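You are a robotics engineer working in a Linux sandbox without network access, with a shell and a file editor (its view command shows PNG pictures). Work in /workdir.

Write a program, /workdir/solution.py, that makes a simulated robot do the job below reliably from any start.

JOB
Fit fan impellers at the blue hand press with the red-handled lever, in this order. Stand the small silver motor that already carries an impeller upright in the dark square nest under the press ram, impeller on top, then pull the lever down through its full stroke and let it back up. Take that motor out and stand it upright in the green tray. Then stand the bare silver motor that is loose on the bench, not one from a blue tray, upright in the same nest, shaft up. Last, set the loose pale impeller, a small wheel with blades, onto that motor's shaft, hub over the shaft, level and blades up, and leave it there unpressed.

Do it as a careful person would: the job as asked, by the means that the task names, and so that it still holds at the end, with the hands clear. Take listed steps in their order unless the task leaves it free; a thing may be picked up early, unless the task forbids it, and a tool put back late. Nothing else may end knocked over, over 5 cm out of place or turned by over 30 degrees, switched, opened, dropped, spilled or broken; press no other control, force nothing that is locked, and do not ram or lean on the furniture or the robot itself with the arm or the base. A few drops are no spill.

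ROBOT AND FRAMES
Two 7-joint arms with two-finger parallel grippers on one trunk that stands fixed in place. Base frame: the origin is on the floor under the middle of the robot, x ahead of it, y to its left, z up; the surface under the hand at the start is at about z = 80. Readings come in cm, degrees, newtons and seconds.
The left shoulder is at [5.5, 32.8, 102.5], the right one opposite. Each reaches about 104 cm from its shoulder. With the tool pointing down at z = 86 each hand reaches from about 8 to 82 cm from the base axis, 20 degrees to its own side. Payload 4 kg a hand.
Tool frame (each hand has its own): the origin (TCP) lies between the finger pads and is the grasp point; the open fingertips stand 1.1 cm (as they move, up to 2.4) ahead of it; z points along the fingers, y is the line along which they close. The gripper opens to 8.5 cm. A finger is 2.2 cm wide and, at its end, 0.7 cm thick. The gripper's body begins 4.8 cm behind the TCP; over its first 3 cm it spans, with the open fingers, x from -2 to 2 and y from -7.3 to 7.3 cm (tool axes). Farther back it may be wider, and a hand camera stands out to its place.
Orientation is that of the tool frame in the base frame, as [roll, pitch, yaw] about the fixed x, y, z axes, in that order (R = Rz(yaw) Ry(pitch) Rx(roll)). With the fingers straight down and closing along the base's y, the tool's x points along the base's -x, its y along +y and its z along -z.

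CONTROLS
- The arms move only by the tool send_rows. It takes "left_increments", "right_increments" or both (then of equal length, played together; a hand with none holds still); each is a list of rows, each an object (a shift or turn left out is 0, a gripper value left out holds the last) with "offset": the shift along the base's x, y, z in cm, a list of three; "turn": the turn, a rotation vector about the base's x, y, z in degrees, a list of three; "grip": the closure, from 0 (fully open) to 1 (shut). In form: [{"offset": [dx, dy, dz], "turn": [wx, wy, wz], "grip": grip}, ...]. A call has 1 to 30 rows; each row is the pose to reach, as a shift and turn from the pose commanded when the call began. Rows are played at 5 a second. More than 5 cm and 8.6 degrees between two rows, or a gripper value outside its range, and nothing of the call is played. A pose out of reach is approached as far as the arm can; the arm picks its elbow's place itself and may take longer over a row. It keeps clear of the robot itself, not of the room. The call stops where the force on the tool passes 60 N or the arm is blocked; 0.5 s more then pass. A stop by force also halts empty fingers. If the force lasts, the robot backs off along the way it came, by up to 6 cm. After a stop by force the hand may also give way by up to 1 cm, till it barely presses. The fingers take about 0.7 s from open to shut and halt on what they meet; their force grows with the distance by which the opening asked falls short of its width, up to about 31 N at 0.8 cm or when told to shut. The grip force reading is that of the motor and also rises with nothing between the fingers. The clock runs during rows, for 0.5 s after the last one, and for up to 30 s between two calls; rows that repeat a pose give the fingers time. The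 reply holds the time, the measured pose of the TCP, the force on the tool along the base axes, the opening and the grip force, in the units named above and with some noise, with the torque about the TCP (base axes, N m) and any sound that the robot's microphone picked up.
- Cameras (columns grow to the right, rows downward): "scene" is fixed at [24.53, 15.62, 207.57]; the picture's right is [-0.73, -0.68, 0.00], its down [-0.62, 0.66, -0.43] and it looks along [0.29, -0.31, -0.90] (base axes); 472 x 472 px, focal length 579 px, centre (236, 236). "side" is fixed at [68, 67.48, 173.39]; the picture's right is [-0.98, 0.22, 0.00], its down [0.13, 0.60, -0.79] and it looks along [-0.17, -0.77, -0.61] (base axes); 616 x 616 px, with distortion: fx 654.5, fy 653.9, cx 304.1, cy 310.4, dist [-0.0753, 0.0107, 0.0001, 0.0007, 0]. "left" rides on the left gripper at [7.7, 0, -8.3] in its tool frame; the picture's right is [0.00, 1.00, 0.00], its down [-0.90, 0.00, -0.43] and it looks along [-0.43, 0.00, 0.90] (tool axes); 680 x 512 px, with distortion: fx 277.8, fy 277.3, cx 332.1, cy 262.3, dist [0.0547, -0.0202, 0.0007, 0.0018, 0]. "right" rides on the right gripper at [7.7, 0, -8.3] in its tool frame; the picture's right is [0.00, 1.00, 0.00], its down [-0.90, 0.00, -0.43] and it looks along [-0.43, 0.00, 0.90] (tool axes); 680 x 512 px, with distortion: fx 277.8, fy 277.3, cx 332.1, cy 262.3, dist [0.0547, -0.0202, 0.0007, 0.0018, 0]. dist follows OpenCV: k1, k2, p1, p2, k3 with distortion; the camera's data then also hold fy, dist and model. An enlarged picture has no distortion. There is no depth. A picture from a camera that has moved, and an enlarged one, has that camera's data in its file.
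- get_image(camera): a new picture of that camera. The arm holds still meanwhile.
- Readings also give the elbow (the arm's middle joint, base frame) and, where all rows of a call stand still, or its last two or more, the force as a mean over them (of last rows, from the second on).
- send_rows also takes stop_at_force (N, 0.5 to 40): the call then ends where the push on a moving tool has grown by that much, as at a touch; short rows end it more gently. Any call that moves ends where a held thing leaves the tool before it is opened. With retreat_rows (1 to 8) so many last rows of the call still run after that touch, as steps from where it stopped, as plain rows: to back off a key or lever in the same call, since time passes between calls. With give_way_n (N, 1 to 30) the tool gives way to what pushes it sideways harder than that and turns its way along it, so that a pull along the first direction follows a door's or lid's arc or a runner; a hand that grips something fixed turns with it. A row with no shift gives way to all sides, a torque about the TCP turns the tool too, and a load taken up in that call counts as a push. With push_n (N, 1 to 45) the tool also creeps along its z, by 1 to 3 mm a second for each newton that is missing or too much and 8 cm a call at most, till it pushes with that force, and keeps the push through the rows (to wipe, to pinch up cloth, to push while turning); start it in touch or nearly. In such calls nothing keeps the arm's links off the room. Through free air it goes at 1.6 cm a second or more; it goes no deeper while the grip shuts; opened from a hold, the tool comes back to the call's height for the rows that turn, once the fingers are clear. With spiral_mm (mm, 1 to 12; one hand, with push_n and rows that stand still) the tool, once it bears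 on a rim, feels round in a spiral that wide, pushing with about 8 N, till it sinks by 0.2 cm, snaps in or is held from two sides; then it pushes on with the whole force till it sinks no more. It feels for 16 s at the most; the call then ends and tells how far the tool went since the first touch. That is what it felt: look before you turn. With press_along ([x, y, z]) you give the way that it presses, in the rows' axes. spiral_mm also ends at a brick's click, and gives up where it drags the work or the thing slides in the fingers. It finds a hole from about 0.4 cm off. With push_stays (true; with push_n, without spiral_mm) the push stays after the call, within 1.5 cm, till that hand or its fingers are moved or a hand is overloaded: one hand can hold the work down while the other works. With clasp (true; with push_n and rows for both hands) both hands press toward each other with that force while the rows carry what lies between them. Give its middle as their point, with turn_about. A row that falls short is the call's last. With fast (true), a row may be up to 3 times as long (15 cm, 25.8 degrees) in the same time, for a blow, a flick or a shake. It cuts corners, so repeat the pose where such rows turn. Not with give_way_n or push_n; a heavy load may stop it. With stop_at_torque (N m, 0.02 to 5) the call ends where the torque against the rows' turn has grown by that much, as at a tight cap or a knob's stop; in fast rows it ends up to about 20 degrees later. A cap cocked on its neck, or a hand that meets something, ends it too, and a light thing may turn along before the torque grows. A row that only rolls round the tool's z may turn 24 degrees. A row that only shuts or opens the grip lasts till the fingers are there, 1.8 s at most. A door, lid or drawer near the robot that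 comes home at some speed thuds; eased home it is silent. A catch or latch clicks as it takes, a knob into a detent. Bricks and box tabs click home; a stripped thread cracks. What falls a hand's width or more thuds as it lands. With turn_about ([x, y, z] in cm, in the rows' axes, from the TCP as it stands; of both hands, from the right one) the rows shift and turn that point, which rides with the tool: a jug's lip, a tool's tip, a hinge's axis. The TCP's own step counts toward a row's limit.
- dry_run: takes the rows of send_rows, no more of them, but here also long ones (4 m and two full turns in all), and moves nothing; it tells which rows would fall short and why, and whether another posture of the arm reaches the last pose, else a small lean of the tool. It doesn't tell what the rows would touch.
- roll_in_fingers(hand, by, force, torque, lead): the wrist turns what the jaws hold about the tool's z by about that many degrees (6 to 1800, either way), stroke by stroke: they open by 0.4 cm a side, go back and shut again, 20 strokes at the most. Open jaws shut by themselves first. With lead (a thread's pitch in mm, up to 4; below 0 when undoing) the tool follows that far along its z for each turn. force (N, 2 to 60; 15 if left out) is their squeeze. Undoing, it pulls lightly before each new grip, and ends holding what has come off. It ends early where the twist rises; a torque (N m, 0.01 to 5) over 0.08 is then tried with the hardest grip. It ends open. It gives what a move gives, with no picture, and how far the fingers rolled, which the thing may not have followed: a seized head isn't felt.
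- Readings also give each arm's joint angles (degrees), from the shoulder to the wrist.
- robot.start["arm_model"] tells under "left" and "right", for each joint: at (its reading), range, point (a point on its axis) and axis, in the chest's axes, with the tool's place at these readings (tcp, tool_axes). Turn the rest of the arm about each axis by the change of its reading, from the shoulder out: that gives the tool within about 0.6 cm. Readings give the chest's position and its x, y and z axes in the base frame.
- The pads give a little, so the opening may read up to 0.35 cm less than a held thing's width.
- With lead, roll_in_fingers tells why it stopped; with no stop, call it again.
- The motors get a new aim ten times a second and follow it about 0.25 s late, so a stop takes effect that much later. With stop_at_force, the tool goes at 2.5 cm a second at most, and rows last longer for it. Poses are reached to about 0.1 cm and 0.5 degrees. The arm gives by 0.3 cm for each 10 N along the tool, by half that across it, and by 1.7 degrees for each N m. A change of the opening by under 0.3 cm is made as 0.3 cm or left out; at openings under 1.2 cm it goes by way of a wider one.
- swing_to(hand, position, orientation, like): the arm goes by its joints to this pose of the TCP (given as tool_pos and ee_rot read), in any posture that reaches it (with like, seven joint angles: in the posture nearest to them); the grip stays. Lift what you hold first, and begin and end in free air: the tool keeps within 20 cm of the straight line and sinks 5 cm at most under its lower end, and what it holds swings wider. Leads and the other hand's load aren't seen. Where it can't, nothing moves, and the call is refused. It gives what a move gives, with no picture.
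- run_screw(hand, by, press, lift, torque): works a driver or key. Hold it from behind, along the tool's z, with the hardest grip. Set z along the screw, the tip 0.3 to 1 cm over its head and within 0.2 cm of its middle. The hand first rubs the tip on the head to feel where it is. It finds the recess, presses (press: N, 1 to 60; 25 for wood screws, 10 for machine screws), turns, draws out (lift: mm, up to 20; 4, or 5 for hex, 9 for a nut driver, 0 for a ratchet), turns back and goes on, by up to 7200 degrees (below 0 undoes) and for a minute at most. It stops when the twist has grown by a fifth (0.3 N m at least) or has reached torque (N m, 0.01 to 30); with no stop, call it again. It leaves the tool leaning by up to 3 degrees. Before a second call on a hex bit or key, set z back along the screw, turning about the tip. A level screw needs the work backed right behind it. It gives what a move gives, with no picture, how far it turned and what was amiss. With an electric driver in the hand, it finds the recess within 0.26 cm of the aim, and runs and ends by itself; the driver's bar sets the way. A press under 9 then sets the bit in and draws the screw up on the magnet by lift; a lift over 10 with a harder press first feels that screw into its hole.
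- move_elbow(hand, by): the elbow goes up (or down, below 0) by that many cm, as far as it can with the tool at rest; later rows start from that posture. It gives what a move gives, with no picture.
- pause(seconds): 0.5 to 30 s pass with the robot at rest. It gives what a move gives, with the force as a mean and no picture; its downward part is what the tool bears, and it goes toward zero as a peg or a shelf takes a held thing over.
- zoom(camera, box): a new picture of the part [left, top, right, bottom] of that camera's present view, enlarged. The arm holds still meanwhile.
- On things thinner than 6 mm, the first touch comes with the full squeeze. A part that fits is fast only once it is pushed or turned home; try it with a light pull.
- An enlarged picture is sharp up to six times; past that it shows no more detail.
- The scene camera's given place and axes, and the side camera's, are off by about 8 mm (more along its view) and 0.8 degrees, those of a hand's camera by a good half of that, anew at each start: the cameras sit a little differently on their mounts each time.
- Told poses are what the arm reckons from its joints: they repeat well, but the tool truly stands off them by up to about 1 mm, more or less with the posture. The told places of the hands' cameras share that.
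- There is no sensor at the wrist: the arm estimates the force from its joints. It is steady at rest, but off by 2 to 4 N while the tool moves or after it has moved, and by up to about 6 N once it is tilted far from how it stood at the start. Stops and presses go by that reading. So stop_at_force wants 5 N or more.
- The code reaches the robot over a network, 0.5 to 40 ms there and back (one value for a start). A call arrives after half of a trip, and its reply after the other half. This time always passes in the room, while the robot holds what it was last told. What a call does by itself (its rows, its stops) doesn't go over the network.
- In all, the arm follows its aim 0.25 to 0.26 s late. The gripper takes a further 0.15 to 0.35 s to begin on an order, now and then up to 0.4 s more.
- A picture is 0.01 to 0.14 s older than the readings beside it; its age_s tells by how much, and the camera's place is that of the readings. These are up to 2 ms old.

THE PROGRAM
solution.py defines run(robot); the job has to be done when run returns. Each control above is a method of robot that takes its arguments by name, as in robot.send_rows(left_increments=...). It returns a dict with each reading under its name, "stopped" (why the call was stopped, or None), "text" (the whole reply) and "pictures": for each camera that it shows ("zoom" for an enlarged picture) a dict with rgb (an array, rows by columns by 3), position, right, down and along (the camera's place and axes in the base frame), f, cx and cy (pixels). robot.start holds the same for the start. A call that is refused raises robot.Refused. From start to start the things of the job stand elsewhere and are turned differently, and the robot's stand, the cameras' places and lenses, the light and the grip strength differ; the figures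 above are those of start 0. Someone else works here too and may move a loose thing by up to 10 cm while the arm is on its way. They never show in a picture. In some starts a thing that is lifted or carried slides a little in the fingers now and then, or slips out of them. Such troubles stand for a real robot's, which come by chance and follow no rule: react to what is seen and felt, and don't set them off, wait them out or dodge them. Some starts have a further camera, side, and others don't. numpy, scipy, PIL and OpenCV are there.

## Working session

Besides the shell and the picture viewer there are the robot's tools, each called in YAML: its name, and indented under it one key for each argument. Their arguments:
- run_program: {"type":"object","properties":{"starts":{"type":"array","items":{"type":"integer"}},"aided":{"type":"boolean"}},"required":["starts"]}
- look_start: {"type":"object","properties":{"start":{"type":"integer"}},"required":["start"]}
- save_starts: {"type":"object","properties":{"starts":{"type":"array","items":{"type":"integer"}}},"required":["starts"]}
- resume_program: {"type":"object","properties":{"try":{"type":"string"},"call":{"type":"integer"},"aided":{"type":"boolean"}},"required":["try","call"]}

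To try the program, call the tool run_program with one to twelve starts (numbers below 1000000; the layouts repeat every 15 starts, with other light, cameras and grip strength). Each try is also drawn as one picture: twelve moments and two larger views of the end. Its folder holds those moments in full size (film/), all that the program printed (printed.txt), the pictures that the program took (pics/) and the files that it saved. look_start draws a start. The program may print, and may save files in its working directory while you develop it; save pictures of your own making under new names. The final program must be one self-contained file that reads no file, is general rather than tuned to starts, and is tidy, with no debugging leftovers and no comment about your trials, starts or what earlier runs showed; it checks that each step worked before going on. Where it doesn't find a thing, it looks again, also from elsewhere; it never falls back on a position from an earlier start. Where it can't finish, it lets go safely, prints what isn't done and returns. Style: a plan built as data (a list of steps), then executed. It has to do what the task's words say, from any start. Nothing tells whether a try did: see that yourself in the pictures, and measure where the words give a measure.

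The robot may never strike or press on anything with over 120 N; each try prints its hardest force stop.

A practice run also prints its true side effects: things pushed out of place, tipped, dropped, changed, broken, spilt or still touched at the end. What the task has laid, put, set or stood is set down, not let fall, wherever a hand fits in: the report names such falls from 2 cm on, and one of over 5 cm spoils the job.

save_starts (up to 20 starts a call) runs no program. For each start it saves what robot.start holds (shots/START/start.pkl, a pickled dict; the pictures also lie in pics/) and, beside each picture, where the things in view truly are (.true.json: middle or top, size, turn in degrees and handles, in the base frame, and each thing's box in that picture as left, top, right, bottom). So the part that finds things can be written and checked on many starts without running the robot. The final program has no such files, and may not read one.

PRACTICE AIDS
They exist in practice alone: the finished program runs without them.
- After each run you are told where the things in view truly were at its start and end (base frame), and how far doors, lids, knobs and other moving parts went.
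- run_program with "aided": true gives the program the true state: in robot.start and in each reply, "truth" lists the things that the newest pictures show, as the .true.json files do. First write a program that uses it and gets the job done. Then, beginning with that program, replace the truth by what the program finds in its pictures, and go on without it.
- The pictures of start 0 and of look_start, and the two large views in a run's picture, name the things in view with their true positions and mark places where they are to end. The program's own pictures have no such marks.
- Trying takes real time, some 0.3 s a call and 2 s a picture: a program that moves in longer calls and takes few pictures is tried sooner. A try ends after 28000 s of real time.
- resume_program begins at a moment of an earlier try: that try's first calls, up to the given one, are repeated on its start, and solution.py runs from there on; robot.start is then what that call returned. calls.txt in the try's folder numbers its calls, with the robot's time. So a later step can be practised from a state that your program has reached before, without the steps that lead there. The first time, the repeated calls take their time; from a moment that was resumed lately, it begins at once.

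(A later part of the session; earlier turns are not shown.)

```bash
cd /workdir && cat src/p5_job.py | head -420
```

```text
# --------------------------------------------------------------------------------------- the places

HOVER = 6.8  # how far over a grip the hand waits and looks


def with_headings(feet, yaws):
    """Spots (x, y, z, approach): each foot with each heading."""
    feet = np.reshape(feet, (-1, 3))
    return np.column_stack([np.repeat(feet, len(yaws), axis=0), np.tile(yaws, len(feet))])


class Place:
    """Where a part is to stand: the spots (x, y, z, approach) on offer, and whether a part sits there."""
    standoff, height = 0.0, 0.8  # how far before and above the spot the carrying ends
    tolerance = 0.25  # how far beside the spot a part may be let go
    grips = slice(None)  # which of a part's grips suit the place
    final = True  # whether a part is to stay there

    def missing(self, scene):
        """What the place consists of, if that is not known to be there."""
        return None

    def renew(self, scene, spot):
        """The spot after a last look from close by; None if another has to be chosen."""
        return spot

    def viewpoint(self, scene, tool):
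        """Where the hand goes from the pose in which it let go, to look at the result."""
        return tool + [0, 0, HOVER, 0]


class Nest(Place):
    grips = slice(1)

    def spots(self, scene):
        return with_headings(scene.press.at, scene.press.yaw + spaced(-35, 35, 5))

    def holds(self, scene, pose):
        offset = pose.at - scene.press.at
        return np.hypot(*offset[:2]) < 0.45 and abs(offset[2]) < 0.3 and pose.lean < 5

    def viewpoint(self, scene, tool=None):
        return BY_THE_BODY.tool(np.r_[scene.press.at + HOVER * UP, scene.press.yaw])


class Tray(Place):
    def missing(self, scene):
        return "green tray" if scene.tray is None else None

    def spots(self, scene):
        reach = TRAY_HALF - TRAY_WALL - 3.2
        feet = scene.tray.place(grid(spaced(-reach[0], reach[0], 1.4), spaced(-reach[1], reach[1], 1.6), [TRAY_FLOOR]))
        return with_headings(feet, spaced(-130, 40, 7.5))

    def holds(self, scene, pose):
        inside = scene.tray.local(pose.at)
        return np.all(np.abs(inside[:2]) < TRAY_HALF - TRAY_WALL - 1.2) and inside[2] < 1.0 and pose.lean < 6

    def renew(self, scene, spot):
        before = scene.tray
        scene.check_tray(scene.picture())
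        if scene.tray is None:
            raise Trouble("the tray is not where it was")
        return spot if scene.tray is before else None


class Shaft(Place):
    standoff, height, tolerance, grips = 8.0, -3.5, 0.035, slice(1)

    def missing(self, scene):
        return None if BARE in scene.parts and Nest().holds(scene, scene.parts[BARE]) else "motor in the nest"

    def spots(self, scene):
        return with_headings(scene.parts[BARE].place([0, 0, SHAFT_TIP]), scene.press.yaw + spaced(-8, 8, 4))

    def holds(self, scene, pose):
        offset = pose.at - scene.parts[BARE].place([0, 0, SHAFT_TIP])
        return np.hypot(*offset[:2]) < 0.3 and abs(offset[2]) < 0.4 and pose.lean < 6

    def renew(self, scene, spot):
        """Check that this look agrees with the steeper one from above: the hub has to bear on the shaft's thin tip."""
        seen, _ = scene.measure(BARE, scene.parts[BARE], [0.6, 0.6, 0.05, 0, 0, 0])
        if seen is None or np.linalg.norm((seen.at - scene.parts[BARE].at)[:2]) > 0.15:
            del scene.parts[BARE]
            raise Trouble("the bare motor is not where it was")
        return spot

    def viewpoint(self, scene, tool):
        return tool + np.r_[2 * UP - 7 * heading(tool[3]), 0]


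class OpenBench(Place):
    """Free bench near a point, from where a part can be taken with level fingers."""
    final = False

    def __init__(self, near):
        self.near = near

    def feet(self, scene, span):
        feet = grid(*(self.near[:2, None] + spaced(-span, span, 3)), [scene.level])
        inland = ndimage.distance_transform_edt(scene.bench) * CELL
        feet = feet[np.array([inland[cell_of(foot)] > 6 for foot in feet]) & (scene.ground(BARE, feet) == scene.level)]
        around = np.vstack([ring(radius, 0, 24) for radius in (2, 4, 6)])
        return feet[Room(scene).limits(np.column_stack([feet, np.zeros(len(feet))]), around, 1.0)[0] < scene.level]

    def spots(self, scene):
        return with_headings(self.feet(scene, 21), spaced(-180, 120, 20))


class Clearing(OpenBench):
    """Free bench where the hand can turn a fallen part up: across the arm's reach, so the wrist stays bent."""

    def __init__(self, near, kind, turn_up):
        super().__init__(near)
        self.kind, self.grips = kind, slice(1) if turn_up else slice(1, None)
        self.form = kind if turn_up else Fallen(kind.upright, kind.upright.repose[0])

    def spots(self, scene):
        feet, room = self.feet(scene, 60), Room(scene, without=self.kind)
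        first, last = self.form.grips[0], self.form.raised[1]
        outward = np.degrees(np.arctan2(*(feet - scene.arm.shoulder).T[1::-1]))
        spots = np.vstack([np.column_stack([feet, outward + side]) for side in (-95, -75, -55, 55, 75, 95)])
        for tilt in spaced(first.tilt, last.tilt, 15):
            spots = spots[scene.arm.slack(spots[:, :3] + 5 * UP, spots[:, 3], tilt) > 3]
        for grip in (first, last):
            spots = spots[room.clearance(grip.tool(spots), hand_cloud(grip.tilt, grip.opening), HOVER) >= 1]
        return spots


# ------------------------------------------------------------------------------------------ the job

MOST_LEAN = 27  # from which a motor that is let go still rocks back onto its foot
TRAVEL_HEIGHT, LEVER_TILT, LOOKOUT_TILT = 10.0, 87, 36
HOME = np.array([47.0, -7.0, 102.0, -45.0])  # free air in front of the machines, where the wrist changes its bend
LOOKOUTS = np.array([[[42, 26, 108, -5], [42, 2, 108, 0], [42, -22, 108, -15]],
                     [[36, -12, 108, -20], [36, 12, 108, -5], [36, 36, 108, 0]]], float)


class Job:
    def __init__(self, robot):
        self.robot = robot
        self.arm = Arm(robot, "left")
        self.scene = Scene(robot, self.arm)
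        self.nest_gauged = False  # whether the nest's height was measured on the motor in it
        self.dropped = None  # a part that has left the fingers, and is to be set down anew wherever it landed

    # Moving about

    @property
    def here(self):
        return np.r_[self.arm.position, self.arm.yaw]

    def follow(self, path, tilts, step):
        """Go along planned poses at an even pace, with a short rest at either end."""
        lengths = np.linalg.norm(np.diff(path, axis=0) * [1, 1, 1, 0.45], axis=1)
        along = np.r_[0, np.cumsum(lengths)]
        table = np.column_stack([path, np.linspace(*tilts, len(path))])
        marks = np.r_[0, spaced(0, along[-1], step), along[-1]]
        rows = np.column_stack([np.interp(marks, along, column) for column in table.T])
        self.arm.follow([(row[:3], tool_axes(*row[3:])) for row in rows], 1.05 * step)

    def gliding_way(self, start, goal, tilts, opening):
        cloud = np.vstack([hand_cloud(tilt, opening) for tilt in set(tilts)])
        lowest = max(self.scene.level + TRAVEL_HEIGHT, min(start[2], goal[2]))
        return route(self.arm, Room(self.scene), start, goal, cloud, tilts[1], lowest)

    def glide(self, goal, tilt):
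        """Take the empty hand to a pose (x, y, z, yaw), over the low things and round the tall ones, if it can."""
        tilts = (self.arm.tilt, tilt)
        if np.any(np.abs(self.here - goal) > [0.4, 0.4, 0.4, 1.5]) or abs(tilts[0] - tilt) > 1.5:
            path = self.gliding_way(self.here, goal, tilts, self.arm.opening)
            if path is None:
                return False
            self.follow(np.vstack([self.here, path, goal]), tilts, 3.5)
        self.arm.raise_elbow()
        return True

    def cross(self, goal, tilt):
        """Glide to a pose; if there is no way, draw back, and if need be change the tilt at home."""
        if not self.glide(goal, tilt):
            log("draw back")
            self.arm.feel_along(-3 * self.arm.axes[:, 2], 8)
            detour = [(HOME, max(self.arm.tilt, 0)), (HOME, max(tilt, 0)), (goal, tilt)]
            if not self.glide(goal, tilt) and not all(self.glide(*leg) for leg in detour):
                raise Trouble("no free way for the hand")

    def swing(self, goal, tilt):
        """Go by the joints into the posture for a pose; with the arm held high if the direct way is not free."""
        first, last = self.arm.reading("joint angles"), self.arm.posture(goal, tilt)
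        high = [np.r_[angles[0], 0, angles[2], 90, angles[4:]] for angles in (first, last)]
        room, hand = Room(self.scene), hand_cloud(0, self.arm.opening) @ tool_axes(0, 0)
        for postures in ([first, last], [first, *high, last]):
            way = np.vstack([np.linspace(*ends, 40) for ends in zip(postures, postures[1:])])
            if room.free(np.vstack([Pose(*self.arm.forward(angles)).place(hand) for angles in way])):
                for angles in postures[1:]:
                    self.arm.swing(angles)
                return
        raise Trouble("no free way to swing the arm")

    def travel(self, goal, tilt, opening):
        """Go to a pose, by way of home if the wrist has to bend the other way or a joint is wound up."""
        if opening < self.arm.opening - 0.3:
            self.arm.set_opening(opening)
        _, _, upper_twist, _, lower_twist, bend, _ = self.arm.reading("joint angles")
        wound = abs(upper_twist) > 110 or abs(lower_twist) > 135
        if wound or (bend > 0) != (tilt < STEEP) or (bend > 0) != (self.arm.tilt < STEEP):
            with suppress(FellShort):
                if (bend > 0) != (self.arm.tilt < STEEP) and not wound:
                    raised = np.maximum(self.here, [-np.inf, -np.inf, self.scene.level + TRAVEL_HEIGHT, -np.inf])
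                    self.cross(raised, 0 if bend > 0 else 70)
                self.cross(HOME, 0 if self.arm.tilt < STEEP else 70)
            self.swing(HOME, max(tilt, 0))
        self.cross(goal, tilt)
        if opening > self.arm.opening + 0.3:
            self.arm.set_opening(opening)

    # Looking

    def get_ready(self):
        """Turn the right arm aside, bring the left one into its working posture and look over the bench."""
        other = Arm(self.robot, "right")
        angles = other.reading("joint angles")
        wanted = -70 * np.sign(other.model_axes[0, 2])
        first = np.clip(angles[0] + wanted, *(other.limits[0] + [6, -6])) - angles[0]
        angles[0] += first
        angles[2] += (wanted - first) * np.sign(other.model_axes[0, 2] * other.model_axes[2, 2])
        other.swing(angles)
        self.arm.swing(self.arm.posture(LOOKOUTS[0, 0], LOOKOUT_TILT))
        self.survey()

    def survey(self):
        """Look over the bench from high up; from further places as long as something is missing."""
        scene, pictures = self.scene, []
        if scene.clutter is not None:
            self.travel(LOOKOUTS[0, 0], LOOKOUT_TILT, FULL_OPENING)
            self.swing(LOOKOUTS[0, 0], LOOKOUT_TILT)
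        for lookouts in LOOKOUTS:
            for lookout in lookouts:
                self.follow(np.array([self.here, lookout]), (LOOKOUT_TILT, LOOKOUT_TILT), 4.0)
                if scene.mounting is None:
                    scene.calibrate()
                if scene.mounting is not None:
                    pictures.append(scene.look())
            if scene.press is not None:
                if scene.clutter is None:
                    scene.find_press(pictures)
                scene.find_tray(pictures)
                scene.map_bench(pictures)
                if scene.tray is not None and len(scene.parts) == len(scene.loose):
                    return
        if scene.press is None:
            raise Trouble("the press is not to be seen")

    def find(self, kind, place):
        """Make sure that the part and its place are known; tells whether it is itself or has fallen over."""
        def missing():
            return place.missing(self.scene) if self.scene.form(kind) in self.scene.parts else kind.name

        if missing():
            self.survey()
        if missing():
            raise Trouble(f"the {missing()} is not to be seen")
        return self.scene.form(kind)

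    # Taking and setting down

    def rate(self, room, grip, poses, rise):
        """A cost for each hand pose: low with room round the fingers and the arm far from its limits."""
        slack = np.minimum(*(self.arm.slack(poses[:, :3] + up * UP, poses[:, 3], grip.tilt) for up in (0, rise)))
        clearance = room.clearance(poses, hand_cloud(grip.tilt, grip.opening), rise)
        cost = 15 / np.maximum(clearance, 0.01) + 2.5 * np.maximum(5 - slack, 0)
        return np.where((clearance > 0) & (slack > 0), cost, np.inf)

    def carrying_way(self, room, kind, grip, start, spot, place):
        goal = grip.tool(spot) - place.standoff * np.r_[heading(spot[3]), 0] + [0, 0, place.height, 0]
        gap = grip.slide + 0.2
        cloud = hand_cloud(grip.tilt, grip.width, kind, grip, sag=gap - 1)
        return route(self.arm, room, start, goal, cloud, grip.tilt, self.scene.level + grip.up + gap)

    def pair(self, kind, grip, starts, costs, place):
        """Of the hand poses to start from and the place's spots, the best two that have a way between them."""
        room, spots = Room(self.scene, without=kind), place.spots(self.scene)
        spots[:, 3] = grip.approach(spots[:, 3])
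        costs = (costs[:, None] + np.linalg.norm((starts[:, None] - spots) * [0.3, 0.3, 0, 0.12], axis=-1)
                 + self.rate(room, grip, grip.tool(spots), 1.0 if place.standoff else HOVER))
        for _ in range(5):
            if not np.isfinite(costs).any():
                break
            start, spot = np.unravel_index(costs.argmin(), costs.shape)
            if self.carrying_way(room, kind, grip, starts[start], spots[spot], place) is not None:
                return starts[start], spots[spot]
            alike = np.abs(starts[:, 3] - starts[start, 3]) < 20, np.abs(spots[:, 3] - spots[spot, 3]) < 20
            costs[np.ix_(*alike)] = np.inf
        return None

    def choose(self, kind, place):
        """The grip, the direction to take the part from, and the spot to set it on."""
        room, part, press = Room(self.scene, without=kind), self.scene.parts[kind], self.scene.press
        under_ram = np.linalg.norm((part.at - press.at)[:2]) < 4
        yaws = press.yaw + spaced(-45, 45, 5) if under_ram else spaced(-180, 120, 5)
        for grip in kind.grips[place.grips]:
            takes = grip.tool(with_headings(part.at, yaws if grip.turn is None else [grip.approach(part.yaw)]))
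            costs = self.rate(room, grip, takes, HOVER)
            found = np.isfinite(costs).any() and self.pair(kind, grip, takes, costs, place)
            if found and any(self.gliding_way(start, found[0] + [0, 0, HOVER, 0], (grip.tilt, grip.tilt), grip.opening)
                             is not None for start in (self.here, HOME)):
                return grip, found[0][3], found[1]
        raise NoWay(f"no free way to take the {kind.name} and set it down")

    def sits(self, kind, place):
        """Whether the part was last seen in its place, and did not just drop there."""
        known = kind in self.scene.parts and not place.missing(self.scene)
        return known and kind is not self.dropped and place.holds(self.scene, self.scene.parts[kind])

    def approach(self, kind, place):
        """Hover over the part until what is seen there agrees with the plan; None if the plan is void."""
        scene = self.scene
        for count in range(6):
            if self.find(kind, place) != kind or place.final and self.sits(kind, place):
                return None
            grip, yaw, spot = self.choose(kind, place)
            parts, tray = dict(scene.parts), scene.tray
            self.travel(grip.tool(np.r_[parts[kind].at + HOVER * UP, yaw]), grip.tilt, grip.opening)
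            picture = scene.look(closely=kind)
            if not count:
                scene.check_tray(picture)
            if len(scene.parts) < len(parts) or tray is not None and scene.tray is None:
                self.survey()
            elif scene.tray is tray and all(each in parts and np.linalg.norm(pose.at - parts[each].at) < 0.6
                                            for each, pose in scene.parts.items()):
                seen = yaw if grip.turn is None else grip.approach(scene.parts[kind].yaw)
                if abs(seen - yaw) < 10:
                    return grip, seen, spot
        raise Trouble(f"the {kind.name} does not stay put")

    def take(self, kind, grip, yaw):
        """From hovering, sink round the part and close the fingers on it."""
        part = self.scene.parts[kind]
        position, axes = grip.tool(np.r_[part.at, yaw])[:3], tool_axes(yaw, grip.tilt)
        self.arm.follow([(position + (HOVER - 1) * UP, axes)], 1.0)
        if self.arm.send([(position + height * UP, axes) for height in spaced(HOVER - 1.4, 0, 0.45)], stop_at_force=9):
            raise Trouble("the fingers met something on their way down")
        self.arm.set_opening(0)
        log("TAKEN", kind.name, grip.tilt, grip.up, self.arm.opening)
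        self.scene.load, self.dropped = Load(kind, grip, self.arm.pose.relative(part)), None
        self.scene.loose.remove(kind)
        del self.scene.parts[kind]
        if not self.holding():
            raise Trouble(f"the fingers did not close on the {kind.name}")

    def holding(self):
        width = self.scene.load.grip.width if self.scene.load else np.nan
        return max(width - 0.65, width / 2) < self.arm.opening < width + 0.35

    def in_hand(self):
        """The pose of the held part, as the camera shows it."""
        kind, tool = self.scene.load.kind, self.arm.pose
        if not self.holding():
            raise Trouble(f"the {kind.name} has left the fingers")
        if self.scene.load.grip.blind or kind.fallen:
            return tool.carry(self.scene.load.pose)
        pose, _ = self.scene.measure_held()
        if pose is None:
            raise Trouble(f"the {kind.name} is not seen in the fingers")
        self.scene.load.pose = tool.relative(pose)
        return pose

    def carry(self, place, spot=None):
        """Bring the held part close to a spot of the place, choosing another if need be."""
        kind, grip = self.scene.load.kind, self.scene.load.grip
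        for _ in range(3):
            if spot is None:
                spot = (self.pair(kind, grip, self.here[None], np.zeros(1), place) or (None, None))[1]
            path = None if spot is None else self.carrying_way(Room(self.scene), kind, grip, self.here, spot, place)
            if path is not None:
                self.follow(np.vstack([self.here, path]), (grip.tilt, grip.tilt), 1.8)
                spot = place.renew(self.scene, spot)
                if spot is not None:
                    return spot
            spot = None
        raise Trouble(f"no free way to carry the {kind.name}")

    def set_down(self, place, spot):
        """Level the held part, bring its foot over the spot, lower it until it bears and let go."""
        kind, grip, arm = self.scene.load.kind, self.scene.load.grip, self.arm
        held = self.in_hand()
        for _ in range(3):
            if held.lean > MOST_LEAN and place.final:
                raise Trouble(f"the {kind.name} hangs askew in the fingers")
            levelling = turn(np.degrees(np.cross(held.axes[:, 2], UP)) * (1.5 < held.lean < 6))
            axes, target = levelling @ arm.axes, spot[:3] + levelling @ (arm.position - held.at)
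            low = 2.0 if kind.fallen else 0.5 + kind.bulk[0][0] * np.sin(np.radians(held.lean))
            over = max(arm.position[2] - target[2], low + 0.3) * UP
            way = np.r_[arm.position[:2], target[2]] + over, target + over, target + low * UP
            arm.follow([(position, axes) for position in way], 1.0)
            held = self.in_hand()
            log("  off", held.at - spot[:3])
            if np.linalg.norm(held.at - spot[:3] - low * UP) < 0.25:
                break
        miss = (held.at - spot[:3]) * [1, 1, 0]
        for left in reversed(range(6)):
            if not arm.lower_to_touch(low + 0.8, -0.8 * miss):
                raise Trouble(f"the {kind.name} met nothing to stand on")
            miss = (arm.pose.carry(self.scene.load.pose).at - spot[:3]) * [1, 1, 0]
            log("  touch", arm.pose.carry(self.scene.load.pose).at - spot[:3], arm.reading("force"))
            if np.linalg.norm(miss) < place.tolerance or not left:
                break
            arm.shift(low * UP)
        if held.lean > 6:
            arm.set_opening(grip.width + 0.4)
            arm.follow([(grip.tool(np.r_[spot[:3], arm.yaw])[:3] - 0.1 * UP, arm.axes)], 0.15)
        self.let_go()
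        self.scene.parts[kind] = standing(spot[:3], spot[3] - (grip.turn or 0))

    def let_go(self):
        log("LETGO")
        self.arm.set_opening(self.scene.load.grip.opening)
        self.scene.loose.append(self.scene.load.kind)
        self.scene.load = None
```

```bash
cd /workdir && sed -n 420,640p src/p5_job.py
```

```text
    def turn_up(self, spot):
        """Turn the hand up with a fallen part in it, keeping that part just off the bench."""
        kind, (raised, grip) = self.scene.load.kind, self.scene.load.kind.raised
        points, start, waypoints = self.scene.load.pose.place(np.vstack(kind.solids)), self.arm.position, []
        goal = grip.tool(spot)[:3]
        for part in spaced(0, 1, 1 / 14):
            axes = tool_axes(spot[3], kind.grips[0].tilt + part * (grip.tilt - kind.grips[0].tilt))
            height = spot[2] + 1.2 - (points @ axes[2]).min()
            waypoints.append((np.r_[(start + part * (goal - start))[:2], height], axes))
        self.arm.follow(waypoints, 3.0)
        self.scene.load = Load(raised, grip, Pose(goal, axes).relative(standing(spot[:3], spot[3])))

    def put(self, kind, place):
        """Move a part to a place, and look that it sits there."""
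        plan = self.approach(kind, place)
        if plan is None:
            return
        grip, yaw, spot = plan
        self.take(kind, grip, yaw)
        spot = self.carry(place, spot)
        if kind.fallen and grip is kind.grips[0]:
            self.turn_up(spot)
            kind, grip = kind.raised
        self.set_down(place, spot)
        try:
            viewpoint = place.viewpoint(self.scene, grip.tool(spot))
            self.arm.follow([(np.r_[self.here[:2], viewpoint[2]], tool_axes(spot[3], grip.tilt))], 0.6)
            self.cross(viewpoint, grip.tilt)
        except Trouble:
            del self.scene.parts[kind]
            raise
        picture = self.scene.look(closely=kind)
        if isinstance(place, Tray):
            self.scene.check_tray(picture)
        if place.final and not self.sits(kind, place):
            raise Trouble(f"the {kind.name} does not sit right")

    def move(self, kind, place):
        """Put a part in its place: first stand it up if it has fallen; go by the open bench if it is hemmed in."""
        for _ in range(8):
            form = self.find(kind, place)
            if self.sits(kind, place):
                return
            near = self.scene.parts[form].at
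            try:
                self.put(form, Clearing(near, form, turn_up=True) if form.fallen else place)
            except NoWay:
                self.put(form, Clearing(near, form, turn_up=False) if form.fallen else OpenBench(near))
        raise Trouble(f"the {kind.name} does not come to stand")

    # The lever

    def lever_pose(self, angle, aim):
        """The hand as a fork round the handle, pointing along aim, with the lever pulled by that angle."""
        elevation = np.radians(LEVER_REST + angle)
        handle = self.scene.press.axes @ [np.cos(elevation), 0, np.sin(elevation)]
        closing = unit(np.cross(aim, handle))
        position = self.scene.press.place(LEVER_PIVOT) + LEVER_GRIP * handle - 0.5 * aim
        return position, np.column_stack([np.cross(closing, aim), closing, aim])

    def lever_angle(self, aim):
        x, _, z = self.scene.press.local(self.arm.position + 0.5 * aim) - LEVER_PIVOT
        return np.degrees(np.arctan2(z, x)) % 360 - LEVER_REST

    def pull_lever(self):
        """Pull the lever to its stop with the fingers loosely round the handle, and guide it back."""
        def slack(yaw):
            aim = pointing(yaw, LEVER_TILT)
            positions = [self.lever_pose(angle, aim)[0] for angle in (0, 35, 70, 106)]
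            return self.arm.slack(np.array(positions + [positions[0] - 21 * aim]), yaw, LEVER_TILT).min()

        yaw = max(self.scene.press.yaw + spaced(-30, -60, 5), key=slack)
        aim = pointing(yaw, LEVER_TILT)
        position, axes = self.lever_pose(0, aim)
        self.travel(np.r_[position - 21 * aim, yaw], LEVER_TILT, 6.5)
        self.arm.follow([(position - 7 * aim, axes)], 2.5)
        if self.arm.send([(position - gap * aim, axes) for gap in spaced(6.5, 0, 0.5)], stop_at_force=10):
            raise Trouble("the fingers met something beside the handle")
        self.arm.set_opening(3.4)

        def sweep(first, last):
            poses = [self.lever_pose(angle, aim) for angle in spaced(first, last, 3 if last < 90 else 0.75)[1:]]
            return self.arm.send(poses, origin=self.lever_pose(first, aim))

        angle, reached, at_stop = 0, 0, False
        for goal in [87, *range(99, 120, 3)]:
            if sweep(angle, goal):
                angle = self.lever_angle(aim)
                break
            gained, angle, reached = self.lever_angle(aim) - reached, goal, self.lever_angle(aim)
            force = np.linalg.norm(self.arm.reading("force"))
            log("lever", goal, reached, force)
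            at_stop = reached > LEVER_STROKE - 1.5 and gained < 1.2 or reached > LEVER_STROKE + 2.5
            if at_stop or force > 48:
                break
        sweep(angle, 80)
        sweep(80, 0)
        self.arm.set_opening(6.5)
        self.arm.follow([(position - 7 * aim, axes), (position - 21 * aim, tool_axes(yaw, LEVER_TILT))], 2.5)
        if reached < LEVER_STROKE - 1.5:
            raise Trouble("the lever did not go through its stroke")

    def measure_in_nest(self, kind):
        self.travel(Nest().viewpoint(self.scene), BY_THE_BODY.tilt, kind.grips[0].opening)
        return self.scene.measure(kind, self.scene.parts[kind])[0]

    def sight_shaft(self):
        """Measure the bare motor in the nest from above, unless the impeller hides it."""
        pose = self.measure_in_nest(BARE)
        if pose is not None and self.scene.plausible(BARE, pose):
            self.scene.parts[BARE] = self.scene.grounded(BARE, pose)
        if not self.sits(BARE, Nest()):
            raise Trouble("the bare motor has shifted in the nest")

    def wheel_in_nest(self):
        """How much higher than an unpressed one the impeller in the nest seems."""
        pose = self.measure_in_nest(FITTED)
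        if pose is None or np.linalg.norm(pose.at - self.scene.press.at) > 1:
            del self.scene.parts[FITTED]
            raise Trouble("the motor is not seen in the nest")
        log("wheel height", self.scene.above_ground(FITTED, pose))
        return self.scene.above_ground(FITTED, pose)

    def press_impeller(self):
        """Work the lever, and look that the impeller went down the shaft."""
        if not self.nest_gauged:
            self.scene.press.at[2] += self.wheel_in_nest()
            self.nest_gauged = True
        self.pull_lever()
        if self.wheel_in_nest() > (PRESSED.wheel - FITTED.wheel) / 2:
            raise Trouble("the impeller was not pressed on")
        self.scene.parts[PRESSED] = self.scene.parts.pop(FITTED)
        self.scene.loose[self.scene.loose.index(FITTED)] = PRESSED

    # Getting clear

    def stand_clear(self):
        """Lift the empty hand over the low things and draw it back a little, as far as the arm allows."""
        goal = np.r_[self.here[:2], max(self.here[2], self.scene.level + TRAVEL_HEIGHT + 1), self.here[3]]
        goals = goal - np.outer([4, 2, 0], np.r_[heading(goal[3]), 0])
        slack = self.arm.slack(goals[:, :3], goal[3], self.arm.tilt)
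        self.cross(goals[np.minimum(slack, 1).argmax()], self.arm.tilt)

    def recover(self):
        """After trouble: stand what is still held on the bench, get clear and look again."""
        if self.holding():
            with suppress(Exception):
                bench = OpenBench(self.arm.position)
                self.set_down(bench, self.carry(bench))
        if self.holding():
            with suppress(self.robot.Refused):
                self.arm.lower_to_touch(self.arm.position[2] - self.scene.level - 1.5)
        if self.scene.load is not None:
            self.dropped = self.scene.load.kind.upright
            self.let_go()
        if self.scene.clutter is not None:
            self.stand_clear()
            self.scene.parts = {kind: pose for kind, pose in self.scene.parts.items() if not kind.fallen}
            self.scene.look()


# ----------------------------------------------------------------------------------------- the plan

@dataclass(frozen=True)
class Step:
    """One step of the job; the steps that it builds on, so many before it, are run again before a new attempt."""
    words: str
    action: Callable
    arguments: tuple = ()
    builds_on: int = 0


PLAN = [
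    Step("look over the bench", Job.get_ready),
    Step("stand the motor that carries an impeller in the nest", Job.move, (FITTED, Nest())),
    Step("pull the lever through its stroke and let it back up", Job.press_impeller, builds_on=1),
    Step("stand that motor in the green tray", Job.move, (PRESSED, Tray())),
    Step("stand the bare motor in the nest", Job.move, (BARE, Nest())),
    Step("measure where its shaft stands", Job.sight_shaft, builds_on=1),
    Step("set the loose impeller on that shaft", Job.move, (WHEEL, Shaft()), builds_on=2),
    Step("take the hand away", Job.stand_clear),
]
ATTEMPTS = 8


def attempt(job, steps):
    """Carry out the steps and tell whether all went well; whatever goes wrong, end with the hand empty and clear."""
    try:
        for step in steps:
            step.action(job, *step.arguments)
        return True
    except Exception as trouble:
        print(f"Trouble while trying to {step.words}: {trouble}.")
        log("TROUBLE", repr(trouble), job.here, job.arm.tilt, job.arm.opening, [f"{f.name}:{f.lineno}" for f in __import__("traceback").extract_tb(trouble.__traceback__)][1:])
    try:
        job.recover()
    except Exception as trouble:
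        print(f"Trouble while getting clear: {trouble}.")
        log("TROUBLE clear", repr(trouble), [f"{f.name}:{f.lineno}" for f in __import__("traceback").extract_tb(trouble.__traceback__)][1:])
    return False


def run(robot):
    job = Job(robot)
    LOG.job = job
    for number, step in enumerate(PLAN):
        again = PLAN[number - step.builds_on:number + 1]
        if not any(attempt(job, again if count else [step]) for count in range(ATTEMPTS)):
            print("Not done: " + "; ".join(each.words for each in PLAN[number:]) + ".")
            return
        log("DONE", step.words)
    print("The job is done.")
```

```bash
cd /workdir && cat src/p3c_scene.py && cat dev/near.py
```

```text
# ---------------------------------------------------------------------------------------- the scene

BENCH_LEVEL = 80.0  # about; it is measured at the press
POOR_FIT = 0.68  # as a part of a good one


@dataclass
class Load:
    """The part in the hand, with its pose in the tool's frame."""
    kind: Kind
    grip: Grip
    pose: Pose


def best_place(scores, height):
    cell = np.unravel_index(scores.argmax(), MAP_SHAPE)
    return MAP_POINTS[cell] + height * UP, cell


class Scene:
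    """What is known of the bench, and the looks of the hand's camera that keep it up to date."""

    def __init__(self, robot, arm):
        self.robot, self.arm = robot, arm
        self.lens = robot.start["pictures"][arm.side]
        self.mounting = self.press = self.tray = self.former_tray = self.bench = self.clutter = None
        self.loose = [FITTED, WHEEL, BARE]  # the parts that are not in the hand
        self.parts = {}  # poses of those whose place is known
        self.load = None

    @property
    def level(self):
        return BENCH_LEVEL if self.press is None else self.press.at[2] - NEST_HEIGHT

    # Pictures

    def calibrate(self):
        """Find how the camera truly sits on the hand, from where it shows the finger pads."""
        self.arm.settle()
        width, height = np.shape(self.lens["rgb"])[1::-1]
        box = [0.19 * width, 0.53 * height, 0.81 * width, height]
        data = self.robot.zoom(camera=self.arm.side, box=box)["pictures"]["zoom"]
        told = Pose(np.array(data["position"]),
                    Rotation.from_matrix(np.column_stack([data["right"], data["down"], data["along"]])).as_matrix())
        pictures, pads, random = [Picture(data, told)], pad_model(self.arm.opening), np.random.default_rng(0)
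        best = self.arm.pose, 0.0
        for attempt in range(600):
            middle, spread = (best[0].at, 0.3) if attempt % 2 else (self.arm.position, 0.6)
            guess = Pose(middle + spread * random.normal(size=3), self.arm.axes)
            best = max(best, fit(pads, guess, pictures, [0.6] * 6, 0.5), key=share_of)
            if attempt > 60 and share_of(best) > 0.68:
                self.mounting = fit(pads, best[0], pictures, [0.6] * 6, 0.1)[0].relative(told)
                return

    def picture(self, around=None, radius=4.0):
        """A new picture, or an enlarged one round a point; None if that point is out of view."""
        self.arm.settle()
        camera, hand = self.arm.pose.carry(self.mounting), [(gripper_model(self.arm.opening), self.arm.pose)]
        if around is None:
            return Picture(self.robot.get_image(camera=self.arm.side)["pictures"][self.arm.side], camera, hand)
        view = Picture(self.lens, camera)
        pixels = view.project(around + ring(radius, 0, 12) @ camera.axes.T)
        if not view.inside(view.project(around)):
            return None
        box = np.clip([pixels.min(0), pixels.max(0)], 0, view.size).ravel().tolist()
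        return Picture(self.robot.zoom(camera=self.arm.side, box=box)["pictures"]["zoom"], camera, hand)

    def things(self, without=None):
        """The known things as models and poses, to tell what they hide."""
        known = [(PRESS_MODEL, self.press), (TRAY_MODEL, self.tray)]
        held = [(self.load.kind, self.arm.pose.carry(self.load.pose))] if self.load else []
        known += [(looks(kind).bulk, pose) for kind, pose in [*self.parts.items(), *held] if kind != without]
        return [(model, pose) for model, pose in known if pose is not None and model is not without]

    def in_view(self, picture, points, without):
        """The pixels of those points that a picture shows."""
        return picture.project(points[picture.shows(points, picture.hand + self.things(without))])

    # The press, the tray and the rest of the bench

    def find_press(self, pictures):
        scores, yaws = match(pictures, "blue", self.level + NEST_HEIGHT + PLATE[4], PRESS_PATTERN, spaced(-40, 40, 8))
        at, cell = best_place(scores, self.level + NEST_HEIGHT)
        if scores[cell] > 0.6:
            pose = standing(at, yaws[cell])
            for reach, rise in ((1.2, 0), (0.5, 0.7 * (len(pictures) > 1))):
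                pose, share = fit(PRESS_MODEL, pose, pictures, [1, 1, rise, 0, 0, 4], reach, self.things(PRESS_MODEL))
            log("press", scores[cell], share, pose.at, pose.yaw)
            if share > 0.25:
                self.press = pose

    def find_tray(self, pictures):
        scores, yaws = match(pictures, "tray", self.level + 2.5, TRAY_PATTERN, spaced(0, 175, 5))
        at, cell = best_place(scores, self.level)
        pose, share = self.fit_tray(standing(at, yaws[cell]), pictures)
        log("tray", scores[cell], share, pose.at, pose.yaw)
        self.former_tray = self.tray or self.former_tray
        self.tray = pose if scores[cell] > 0.5 and share > 0.3 else None

    def fit_tray(self, guess, pictures):
        return fit(TRAY_MODEL, guess, pictures, [0.7, 0.7, 0, 0, 0, 3], 0.8, self.things(TRAY_MODEL))

    def check_tray(self, picture):
        """Search for the tray anew if the picture shows a good part of its place, but not its edges there."""
        x, y = TRAY_HALF - TRAY_WALL
        rim = np.vstack([grid(spaced(-x, x, 1), [-y, y], [TRAY_HEIGHT]),
                         grid([-x, x], spaced(-y, y, 1), [TRAY_HEIGHT])])
        if self.tray is not None and len(self.in_view(picture, self.tray.place(rim), TRAY_MODEL)) > len(rim) / 5:
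            pose, share = self.fit_tray(self.tray, [picture])
            log("tray check", share, np.linalg.norm(pose.at - self.tray.at), len(self.in_view(picture, self.tray.place(rim), TRAY_MODEL)))
            if share < 0.24 or np.linalg.norm(pose.at - self.tray.at) > 1.3:
                log("tray gone")
                self.find_tray([picture])

    def map_bench(self, pictures):
        """Map the bench's top, a bluer green than the floor, and whatever unknown stands on it."""
        views = [each.chart(np.dstack([each.colours["green"], each.colours["green"] * each.colours["blueness"],
                                       np.ones_like(each.past_hand)])
                            * (each.past_hand * each.uncovered(self.things()))[..., None], self.level)
                 for each in pictures]
        green, blueness, seen = np.moveaxis(sum(views), -1, 0)
        blueness = blueness / np.maximum(green, 0.1)
        mat = (green > 0.5) & (blueness > np.median(blueness[green > 0.5]) - 0.04)
        outline = np.vstack([MAP_POINTS[ndimage.binary_opening(mat, disc(1.5))], self.press.place(rectangle(*PLATE))])
        self.bench = draw(np.zeros(MAP_SHAPE, np.uint8), outline, 1) > 0
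        self.clutter = ndimage.binary_opening(self.bench & (seen > 0.8) & (green < 0.4), disc(1.0))

    def ground(self, kind, points):
        """The height of what a part would rest on at these places."""
        x, y, _ = np.moveaxis(self.press.local(points), -1, 0)
        heights = np.full(x.shape, self.level)
        if self.tray is not None:
            heights[np.all(np.abs(self.tray.local(points)[..., :2]) < TRAY_HALF, -1)] += TRAY_FLOOR
        heights[(x > PLATE[0]) & (x < PLATE[1]) & (np.abs(y) < PLATE[3])] = self.press.at[2] + PLATE[4]
        on_rim = kind.fallen or kind is WHEEL
        heights[np.maximum(np.abs(x), np.abs(y)) < NEST_HALF] = self.press.at[2] + NEST_RIM * on_rim
        if kind is WHEEL and BARE in self.parts:
            tip = self.parts[BARE].place([0, 0, SHAFT_TIP])
            heights[np.linalg.norm((points - tip)[..., :2], axis=-1) < 1.0] = tip[2]
        return heights

    # The parts

    def form(self, kind):
        """What a loose part was last seen as: itself, or fallen over."""
        return next(each for each in self.loose if each.upright is kind.upright)

    def fit_part(self, kind, starts, picture, freedom):
        """An upright part's pose, fitted from the best of these starts, and how well (1 is good); None if poorly."""
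        look, others = looks(kind), self.things(kind)
        pose, share = max((fit(look.model, start, [picture], freedom, 0.6, others) for start in starts), key=share_of)
        if share < POOR_FIT * look.good:
            log("no fit", kind.name, starts[0].at)
            return None, 0.0
        pose, share = fit(look.model, pose, [picture], freedom, 0.15, others)
        pose = pose.carry(standing(-look.seat.at))
        log(kind.name, round(share, 2), pose.at, pose.yaw, pose.lean)
        return pose, share / look.good

    def measure(self, kind, guess, freedom=(0.6, 0.6, 0.6, 3, 3, 10)):
        """Fit an upright part in an enlarged picture of where it is thought to be."""
        picture = self.picture(guess.place(looks(kind).height * UP))
        return self.fit_part(kind, looks(kind).starts(guess), picture, freedom) if picture else (None, 0.0)

    def measure_held(self):
        """Fit the part in the fingers, where it may have slid and tipped between the pads."""
        kind, last, freedom = self.load.kind, self.arm.pose.carry(self.load.pose), [0.5, 0.5, 0.5, 6, 6, 10]
        look, ahead = looks(kind), standing(self.arm.position, self.arm.yaw)
        picture = self.picture(last.place(look.height * UP), 4.5)
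        best = self.fit_part(kind, look.starts(last), picture, freedom)
        if share_of(best) < 1:
            pivot = ahead.place([self.load.grip.back, 0, 0])
            tips = [turn(lean * ahead.axes[:, 1]) for lean in spaced(-40, 60, 10)]
            tipped = [Pose(pivot + tip @ (last.at - pivot), tip @ last.axes) for tip in tips]
            starts = [start for pose in tipped for start in look.starts(pose)]
            shifts = grid(spaced(-2.4, 2.4, 0.15), [-0.2, 0, 0.2], spaced(-2.4, 0.3, 0.3)) @ ahead.axes.T
            starts = overlays(look.model, starts, shifts, picture, self.things(kind), 6)
            best = max(best, self.fit_part(kind, starts, picture, freedom), key=share_of)
        return best

    def fit_fallen(self, kind, middle, rises, picture):
        """The best pose of a part that lies about there, any way round, with its axis at one of these rises."""
        part, look, others = kind.upright, looks(kind), self.things()
        turns = [turn(yaw * UP) @ Fallen(part, rise).rest.axes for rise in rises for yaw in spaced(0, 350, 10)]
        starts = overlays(look.model, [Pose(middle - axes @ part.middle, axes) for axes in turns],
                          grid(spaced(-3, 3, 0.2), spaced(-3, 3, 0.2), [0]), picture, others, 8 + len(rises))
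        starts = [start.carry(standing([0, 0, 0], spin)) for start in starts for spin in look.spins]
        poses = [fit(look.model, start, [picture], [0.6, 0.6, 0.6, 8, 8, 10], 0.6, others)[0] for start in starts]
        shares = [cover(look.model, pose, picture, others, np.zeros((1, 3)))[0] for pose in poses]
        return max(zip(poses, shares), key=share_of)

    def measure_fallen(self, kind, guess):
        """The form, pose and rating of a fallen part; next to another thing, it may lean at any angle."""
        part, look = kind.upright, looks(kind)
        middle = guess.place(look.height * UP)
        picture = self.picture(middle, 7.0)
        if picture is None:
            return kind, None, 0.0
        neighbours = np.vstack([pose.place(model.points) for model, pose in self.things()])
        propped = np.linalg.norm(neighbours - middle, axis=1).min() < 6
        pose, share = self.fit_fallen(kind, middle, [kind.rise], picture)
        if propped and (share < look.good or abs(90 - pose.lean - kind.rise) > 10):
            rises = spaced(-90 if part is WHEEL else -30, 75, 15)
            pose, share = max((pose, share), self.fit_fallen(kind, middle, rises, picture), key=share_of)
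        rise, (x, y, _) = 90 - pose.lean, pose.axes[:, 2]
        log("fallen", part.name, round(share, 2), pose.place(part.middle), np.degrees(np.arctan2(y, x)), rise)
        if rise > 80:
            return part, pose, (share / look.good) ** 2
        usual = [each for each in (*part.repose, kind.rise) if abs(each - rise) < (6 if propped else 10)]
        form = Fallen(part, usual[0] if usual else round(rise))
        pose = standing(pose.place(part.middle) - looks(form).height * UP, np.degrees(np.arctan2(y, x)))
        return form, pose, (share / look.good) ** 2 if usual or propped else 0.0

    def above_ground(self, kind, pose):
        face = looks(kind).height * UP
        return (pose.place(face) - face)[2] - self.ground(kind, pose.at[None])[0]

    def plausible(self, kind, pose):
        """Whether a part can rest at that height; a fallen one may lie across an edge."""
        above = self.above_ground(kind, pose)
        return pose.at[2] > self.level - 1.5 and above < 4 if kind.fallen else abs(above) < 1.5

    def grounded(self, kind, pose):
        """The pose moved along the line of sight onto what the part rests on, if it is near enough for that."""
        face, above = looks(kind).height * UP, self.above_ground(kind, pose)
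        if abs(above) > (0.4 if kind.fallen else 0.8) or pose.lean > 5:
            return pose
        sight = pose.place(face) - self.arm.pose.place(self.mounting.at)
        return standing(pose.place(face) - face - above * sight / sight[2], pose.yaw)

    def candidates(self, kind, picture):
        """Where a picture may show a part: on the bench, on the press or on the bare motor; best first."""
        look, ground, found = looks(kind), self.ground(kind, MAP_POINTS), []
        known = [(looks(each).bulk, pose) for each, pose in self.parts.items() if (each, kind) != (BARE, WHEEL)]
        for level in self.level + np.array([0.1, NEST_HEIGHT - 0.2, NEST_HEIGHT + SHAFT_TIP]):
            here = (np.abs(ground - level) < 0.8) & (True if self.bench is None else self.bench)
            if here.any():
                scores = match([picture], "pale", level + look.height, look.pattern, others=known)[0] * here
                peaks = (scores > 0.62) & (scores == cv2.dilate(scores, disc(3)))
                found += zip(scores[peaks], MAP_POINTS[peaks] + level * UP)
        for _, at in sorted(found, key=lambda each: -each[0])[:3]:
            log("candidate", kind.name, _, at)
            yield kind, standing(at)

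    def search(self, kind, picture):
        """Measure a part where it was; failing that, look for it all over a picture, upright or fallen."""
        last = [(kind, self.parts.pop(kind))] if kind in self.parts else []
        forms = [kind.upright] + [Fallen(kind.upright, rise) for rise in kind.upright.repose if self.bench is not None]
        best = POOR_FIT, kind, None
        for form, guess in chain(last, *(self.candidates(form, picture) for form in forms)):
            form, pose, rating = self.measure_fallen(form, guess) if form.fallen else (form, *self.measure(form, guess))
            if rating > best[0] and self.plausible(form, pose):
                best = rating, form, self.grounded(form, pose)
                if rating > 1:
                    break
        _, form, pose = best
        if pose is not None:
            self.loose[self.loose.index(kind)], self.parts[form] = form, pose
            log("   snapped", form.name, pose.at)

    def vacated(self, kind, pose, picture):
        """Whether the picture shows bare bench or tray where the part should be."""
        pixels = self.in_view(picture, pose.place(ring(looks(kind).radius, looks(kind).height, 16)), kind)
        return len(pixels) >= 12 and picture.sample(picture.colours["green"], pixels[None]).mean() > 0.6

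    def look(self, closely=None):
        """Take a picture: measure one part, forget what has left its place and search for what is missing."""
        picture = self.picture()
        if self.press is None:
            self.find_press([picture])
        if self.press is not None:
            for kind, pose in list(self.parts.items()):
                if kind != closely and self.vacated(kind, pose, picture):
                    log("gone", kind.name)
                    del self.parts[kind]
            for kind in sorted(self.loose, key=lambda each: each != closely):
                if kind == closely or kind not in self.parts:
                    self.search(kind, picture)
        return picture


import sys,time,pickle,os; sys.path.insert(0,'/workdir/dev')
from coverage import *
RUNS=[f'038_start{n}' for n in range(124,136)]+[f'039_start{n}' for n in (136,137,138)]
def told(run,n):
    f=glob.glob(f'/workdir/runs/{run}/pics/{n:03d}_*.png')[0]
    d=json.load(open(f.replace('.png','.json'))); d['rgb']=cv2.imread(f)[...,::-1]
    cam=S.Pose(np.array(d['position']),S.Rotation.from_matrix(np.column_stack([d['right'],d['down'],d['along']])).as_matrix())
    m=S.Pose(np.array([7.7,0,-8.3]),S.Rotation.from_matrix(np.column_stack([[0,1,0],[-0.9,0,-0.43],[-0.43,0,0.9]])).as_matrix())
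    tool=cam.carry(m.relative(S.standing([0,0,0])))
    return d,cam,tool
def paths(job):
    sc=job.scene; out=[]; keep=dict(sc.parts)
    job.arm.reply=dict(job.arm.reply,left_tool_pos=list(S.HOME[:3]),left_ee_rot=list(S.Rotation.from_matrix(S.tool_axes(S.HOME[3],70)).as_euler('xyz',degrees=True)))
    for kind,place in ((S.FITTED,S.Nest()),(S.PRESSED,S.Tray()),(S.BARE,S.Nest()),(S.WHEEL,S.Shaft())):
        if kind is S.PRESSED: sc.parts[kind]=sc.parts.pop(S.FITTED)
        try:
            g,y,s=job.choose(kind,place); p=job.carrying_way(S.Room(sc,without=kind),kind,g,g.tool(np.r_[sc.parts[kind].at,y]),s,place)
            out.append((kind,place,g,p,{k:v for k,v in sc.parts.items() if k is not kind}))
        except S.NoWay: s=place.spots(sc)[0]
        sc.parts[kind]=S.standing(s[:3])
    sc.parts=keep
    return out
def show(run):
    job=base(run); sc=job.scene; im=roompic(sc)[::-1,::-1].copy(); dist=S.ndimage.distance_transform_edt(~sc.clutter)*S.CELL; row=[]
    for kind,place,g,p,_ in paths(job):
        feet=p[:,:3]+g.back*np.array([S.heading(y) for y in p[:,3]])
        for q in feet: im[S.cell_of(q)]=(255,255,255)
        d=np.array([dist[S.cell_of(q)] for q in feet])
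        row.append(f"{kind.name[:5]} min {d.min():4.1f} <7: {np.mean(d<7):.2f} z {np.mean(p[:,2]-g.up-80):.1f}")
    return ' | '.join(row),label(im[::-1,::-1][40:360,100:640],run[-3:])
if __name__=='__main__':
    for r in RUNS: base(r)
    res=Pool(2).map(show,RUNS)
    for r,(t,_) in zip(RUNS,res): print(r[-3:],t)
    cv2.imwrite('/workdir/v/t.png',np.vstack([np.hstack([x[1] for x in res[i:i+3]]) for i in range(0,15,3)]))
```

```bash
cd /workdir && cat dev/coverage.py && grep -v "^ *candidate" runs/041_start141/printed.txt | head -40; ls runs/041_start141 runs/041_start141/pics | head -120; cat mkm.sh mk.sh mkf.sh
```

```text
import sys,time,pickle,os; sys.path.insert(0,'/workdir/dev')
from room_dbg import *
from multiprocessing import Pool
RUNS=[f'027_start{n}' for n in range(64,74)]+[f'028_start{n}' for n in range(75,79)]
def base(run):
    f=f'/workdir/v/base_{run}.pkl'
    if not os.path.exists(f):
        t=[int(l.split()[0]) for l in open(f'/workdir/runs/{run}/log.txt') if 'DONE look' in l][0]
        sc,_=scene_at(run,(0,t+.6)); s=[s for s in shots(run) if s['time']>t+1][0]
        pickle.dump((s,sc.bench,sc.clutter),open(f,'wb'))
    s,bench,clutter=pickle.load(open(f,'rb'))
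    job=S.Job(R); sc=job.scene; sc.bench,sc.clutter=bench,clutter; sc.press,sc.tray=S.Pose(*s['press']),S.Pose(*s['tray'])
    sc.parts={KINDS[k]:S.Pose(*v) for k,v in s['parts'].items()}
    return job
def one(a):
    run,name,seed=a; job=base(run); sc=job.scene; kind=KINDS[name]; rng=np.random.default_rng(seed); up=kind.upright
    first=sc.press.at if up is S.PRESSED else sc.parts[up].at; last=sc.tray.at if up is S.PRESSED else sc.press.at
    for k in ([S.FITTED] if up is not S.FITTED else [])+[up]: sc.parts.pop(k,None)
    room=S.Room(sc)
    for _ in range(200):
        at=first+rng.uniform(0,1)*(last-first)+rng.normal(size=3)*[3.5,3.5,0]; at[2]=sc.ground(kind,at[None])[0]; pose=S.standing(at,rng.uniform(-180,180))
        pts=pose.carry(kind.rest).place(np.vstack([S.ring(r,z,12) for r,a_,b_ in up.bulk for z in np.linspace(a_,b_,3)]))
        cells=tuple(np.array([S.cell_of(p) for p in pts]).T)
        if (room.floor[cells]<pts[:,2]+0.4).all() and sc.bench[cells].all(): break
    sc.parts[kind]=pose; where='plate' if at[2]>sc.level+2 else 'tray' if at[2]>sc.level+0.2 else 'bench'
    t=time.time()
    for turn_up in (True,False):
        try: g,y,s=job.choose(kind,S.Clearing(at,kind,turn_up)); return where,(round(g.tilt),g.turn),run,sc.press.local(at).round(1),round(pose.yaw),time.time()-t
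        except S.NoWay: pass
    return where,None,run,sc.press.local(at).round(1),round(pose.yaw),time.time()-t
if __name__=='__main__':
    for r in RUNS: base(r)
    name,n=sys.argv[1],int(sys.argv[2])
    res=Pool(2).map(one,[(r,name,100*i+j) for i,r in enumerate(RUNS) for j in range(n)])
    from collections import Counter
    for w in ('bench','tray','plate'): print(w,sum(r[1] is not None for r in res if r[0]==w),'/',sum(r[0]==w for r in res))
    print(Counter(r[1] and r[1][0] for r in res),'max time',max(r[-1] for r in res))
    for r in res:
        if r[1] is None: print(r[0],r[2][-2:],r[3],r[4],end=' | ')
Trouble while trying to stand that motor in the green tray: the arm was stopped: stopped in row 24 (left hand): the held thing left the tool; the commanded pose is now the measured one.
Trouble while trying to stand that motor in the green tray: no free way to carry the pressed motor.
Trouble while trying to stand that motor in the green tray: no free way to take the pressed motor and set it down.
Trouble while trying to stand that motor in the green tray: no free way to take the pressed motor and set it down.
Trouble while trying to stand that motor in the green tray: no free way to take the pressed motor and set it down.
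Trouble while trying to stand that motor in the green tray: no free way to take the pressed motor and set it down.
Trouble while trying to stand that motor in the green tray: no free way to take the pressed motor and set it down.
Trouble while trying to stand that motor in the green tray: no free way to take the pressed motor and set it down.
Not done: stand that motor in the green tray; stand the bare motor in the nest; measure where its shaft stands; set the loose impeller on that shaft; take the hand away.
runs/041_start141:
calls.txt
film
film.png
pics
printed.txt
solution.py

runs/041_start141/pics:
000_left.json
000_left.png
000_right.json
000_right.png
000_scene.json
000_scene.png
000_side.json
000_side.png
011_zoom.json
011_zoom.png
013_left.json
013_left.png
016_zoom.json
016_zoom.png
018_zoom.json
018_zoom.png
020_zoom.json
020_zoom.png
024_left.json
024_left.png
027_left.json
027_left.png
041_left.json
041_left.png
043_zoom.json
043_zoom.png
051_zoom.json
051_zoom.png
054_zoom.json
054_zoom.png
065_left.json
065_left.png
067_zoom.json
067_zoom.png
069_zoom.json
069_zoom.png
090_zoom.json
090_zoom.png
093_left.json
093_left.png
095_zoom.json
095_zoom.png
105_left.json
105_left.png
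107_zoom.json
107_zoom.png
110_zoom.json
110_zoom.png
112_zoom.json
112_zoom.png
123_left.json
123_left.png
125_zoom.json
125_zoom.png
128_zoom.json
128_zoom.png
131_left.json
131_left.png
133_zoom.json
133_zoom.png
136_zoom.json
136_zoom.png
138_zoom.json
138_zoom.png
140_zoom.json
140_zoom.png
144_left.json
144_left.png
146_zoom.json
146_zoom.png
158_left.json
158_left.png
160_zoom.json
160_zoom.png
169_left.json
169_left.png
171_zoom.json
171_zoom.png
175_left.json
175_left.png
178_left.json
178_left.png
182_left.json
182_left.png
185_left.json
185_left.png
188_left.json
188_left.png
190_left.json
190_left.png
echo "MISHAP_KINDS = $1" > /tmp/kinds.py; sh mk.sh "/tmp/kinds.py dev/mishap.py"; python -c "import solution"
cat src/p0_head.py src/p1_arm.py src/p2_parts.py src/p3a_fit.py src/p3b_models.py src/p3c_scene.py src/p4_plan.py src/p5_job.py dev/log.py $1 > solution.py
cat src/p0_head.py src/p1_arm.py src/p2_parts.py src/p3a_fit.py src/p3b_models.py src/p3c_scene.py src/p4_plan.py src/p5_job.py | grep -v -E '^\s*(log\(|LOG\.job)' | python -c "import sys; sys.stdout.write(sys.stdin.read().rstrip() + '\n')" > solution.py
```

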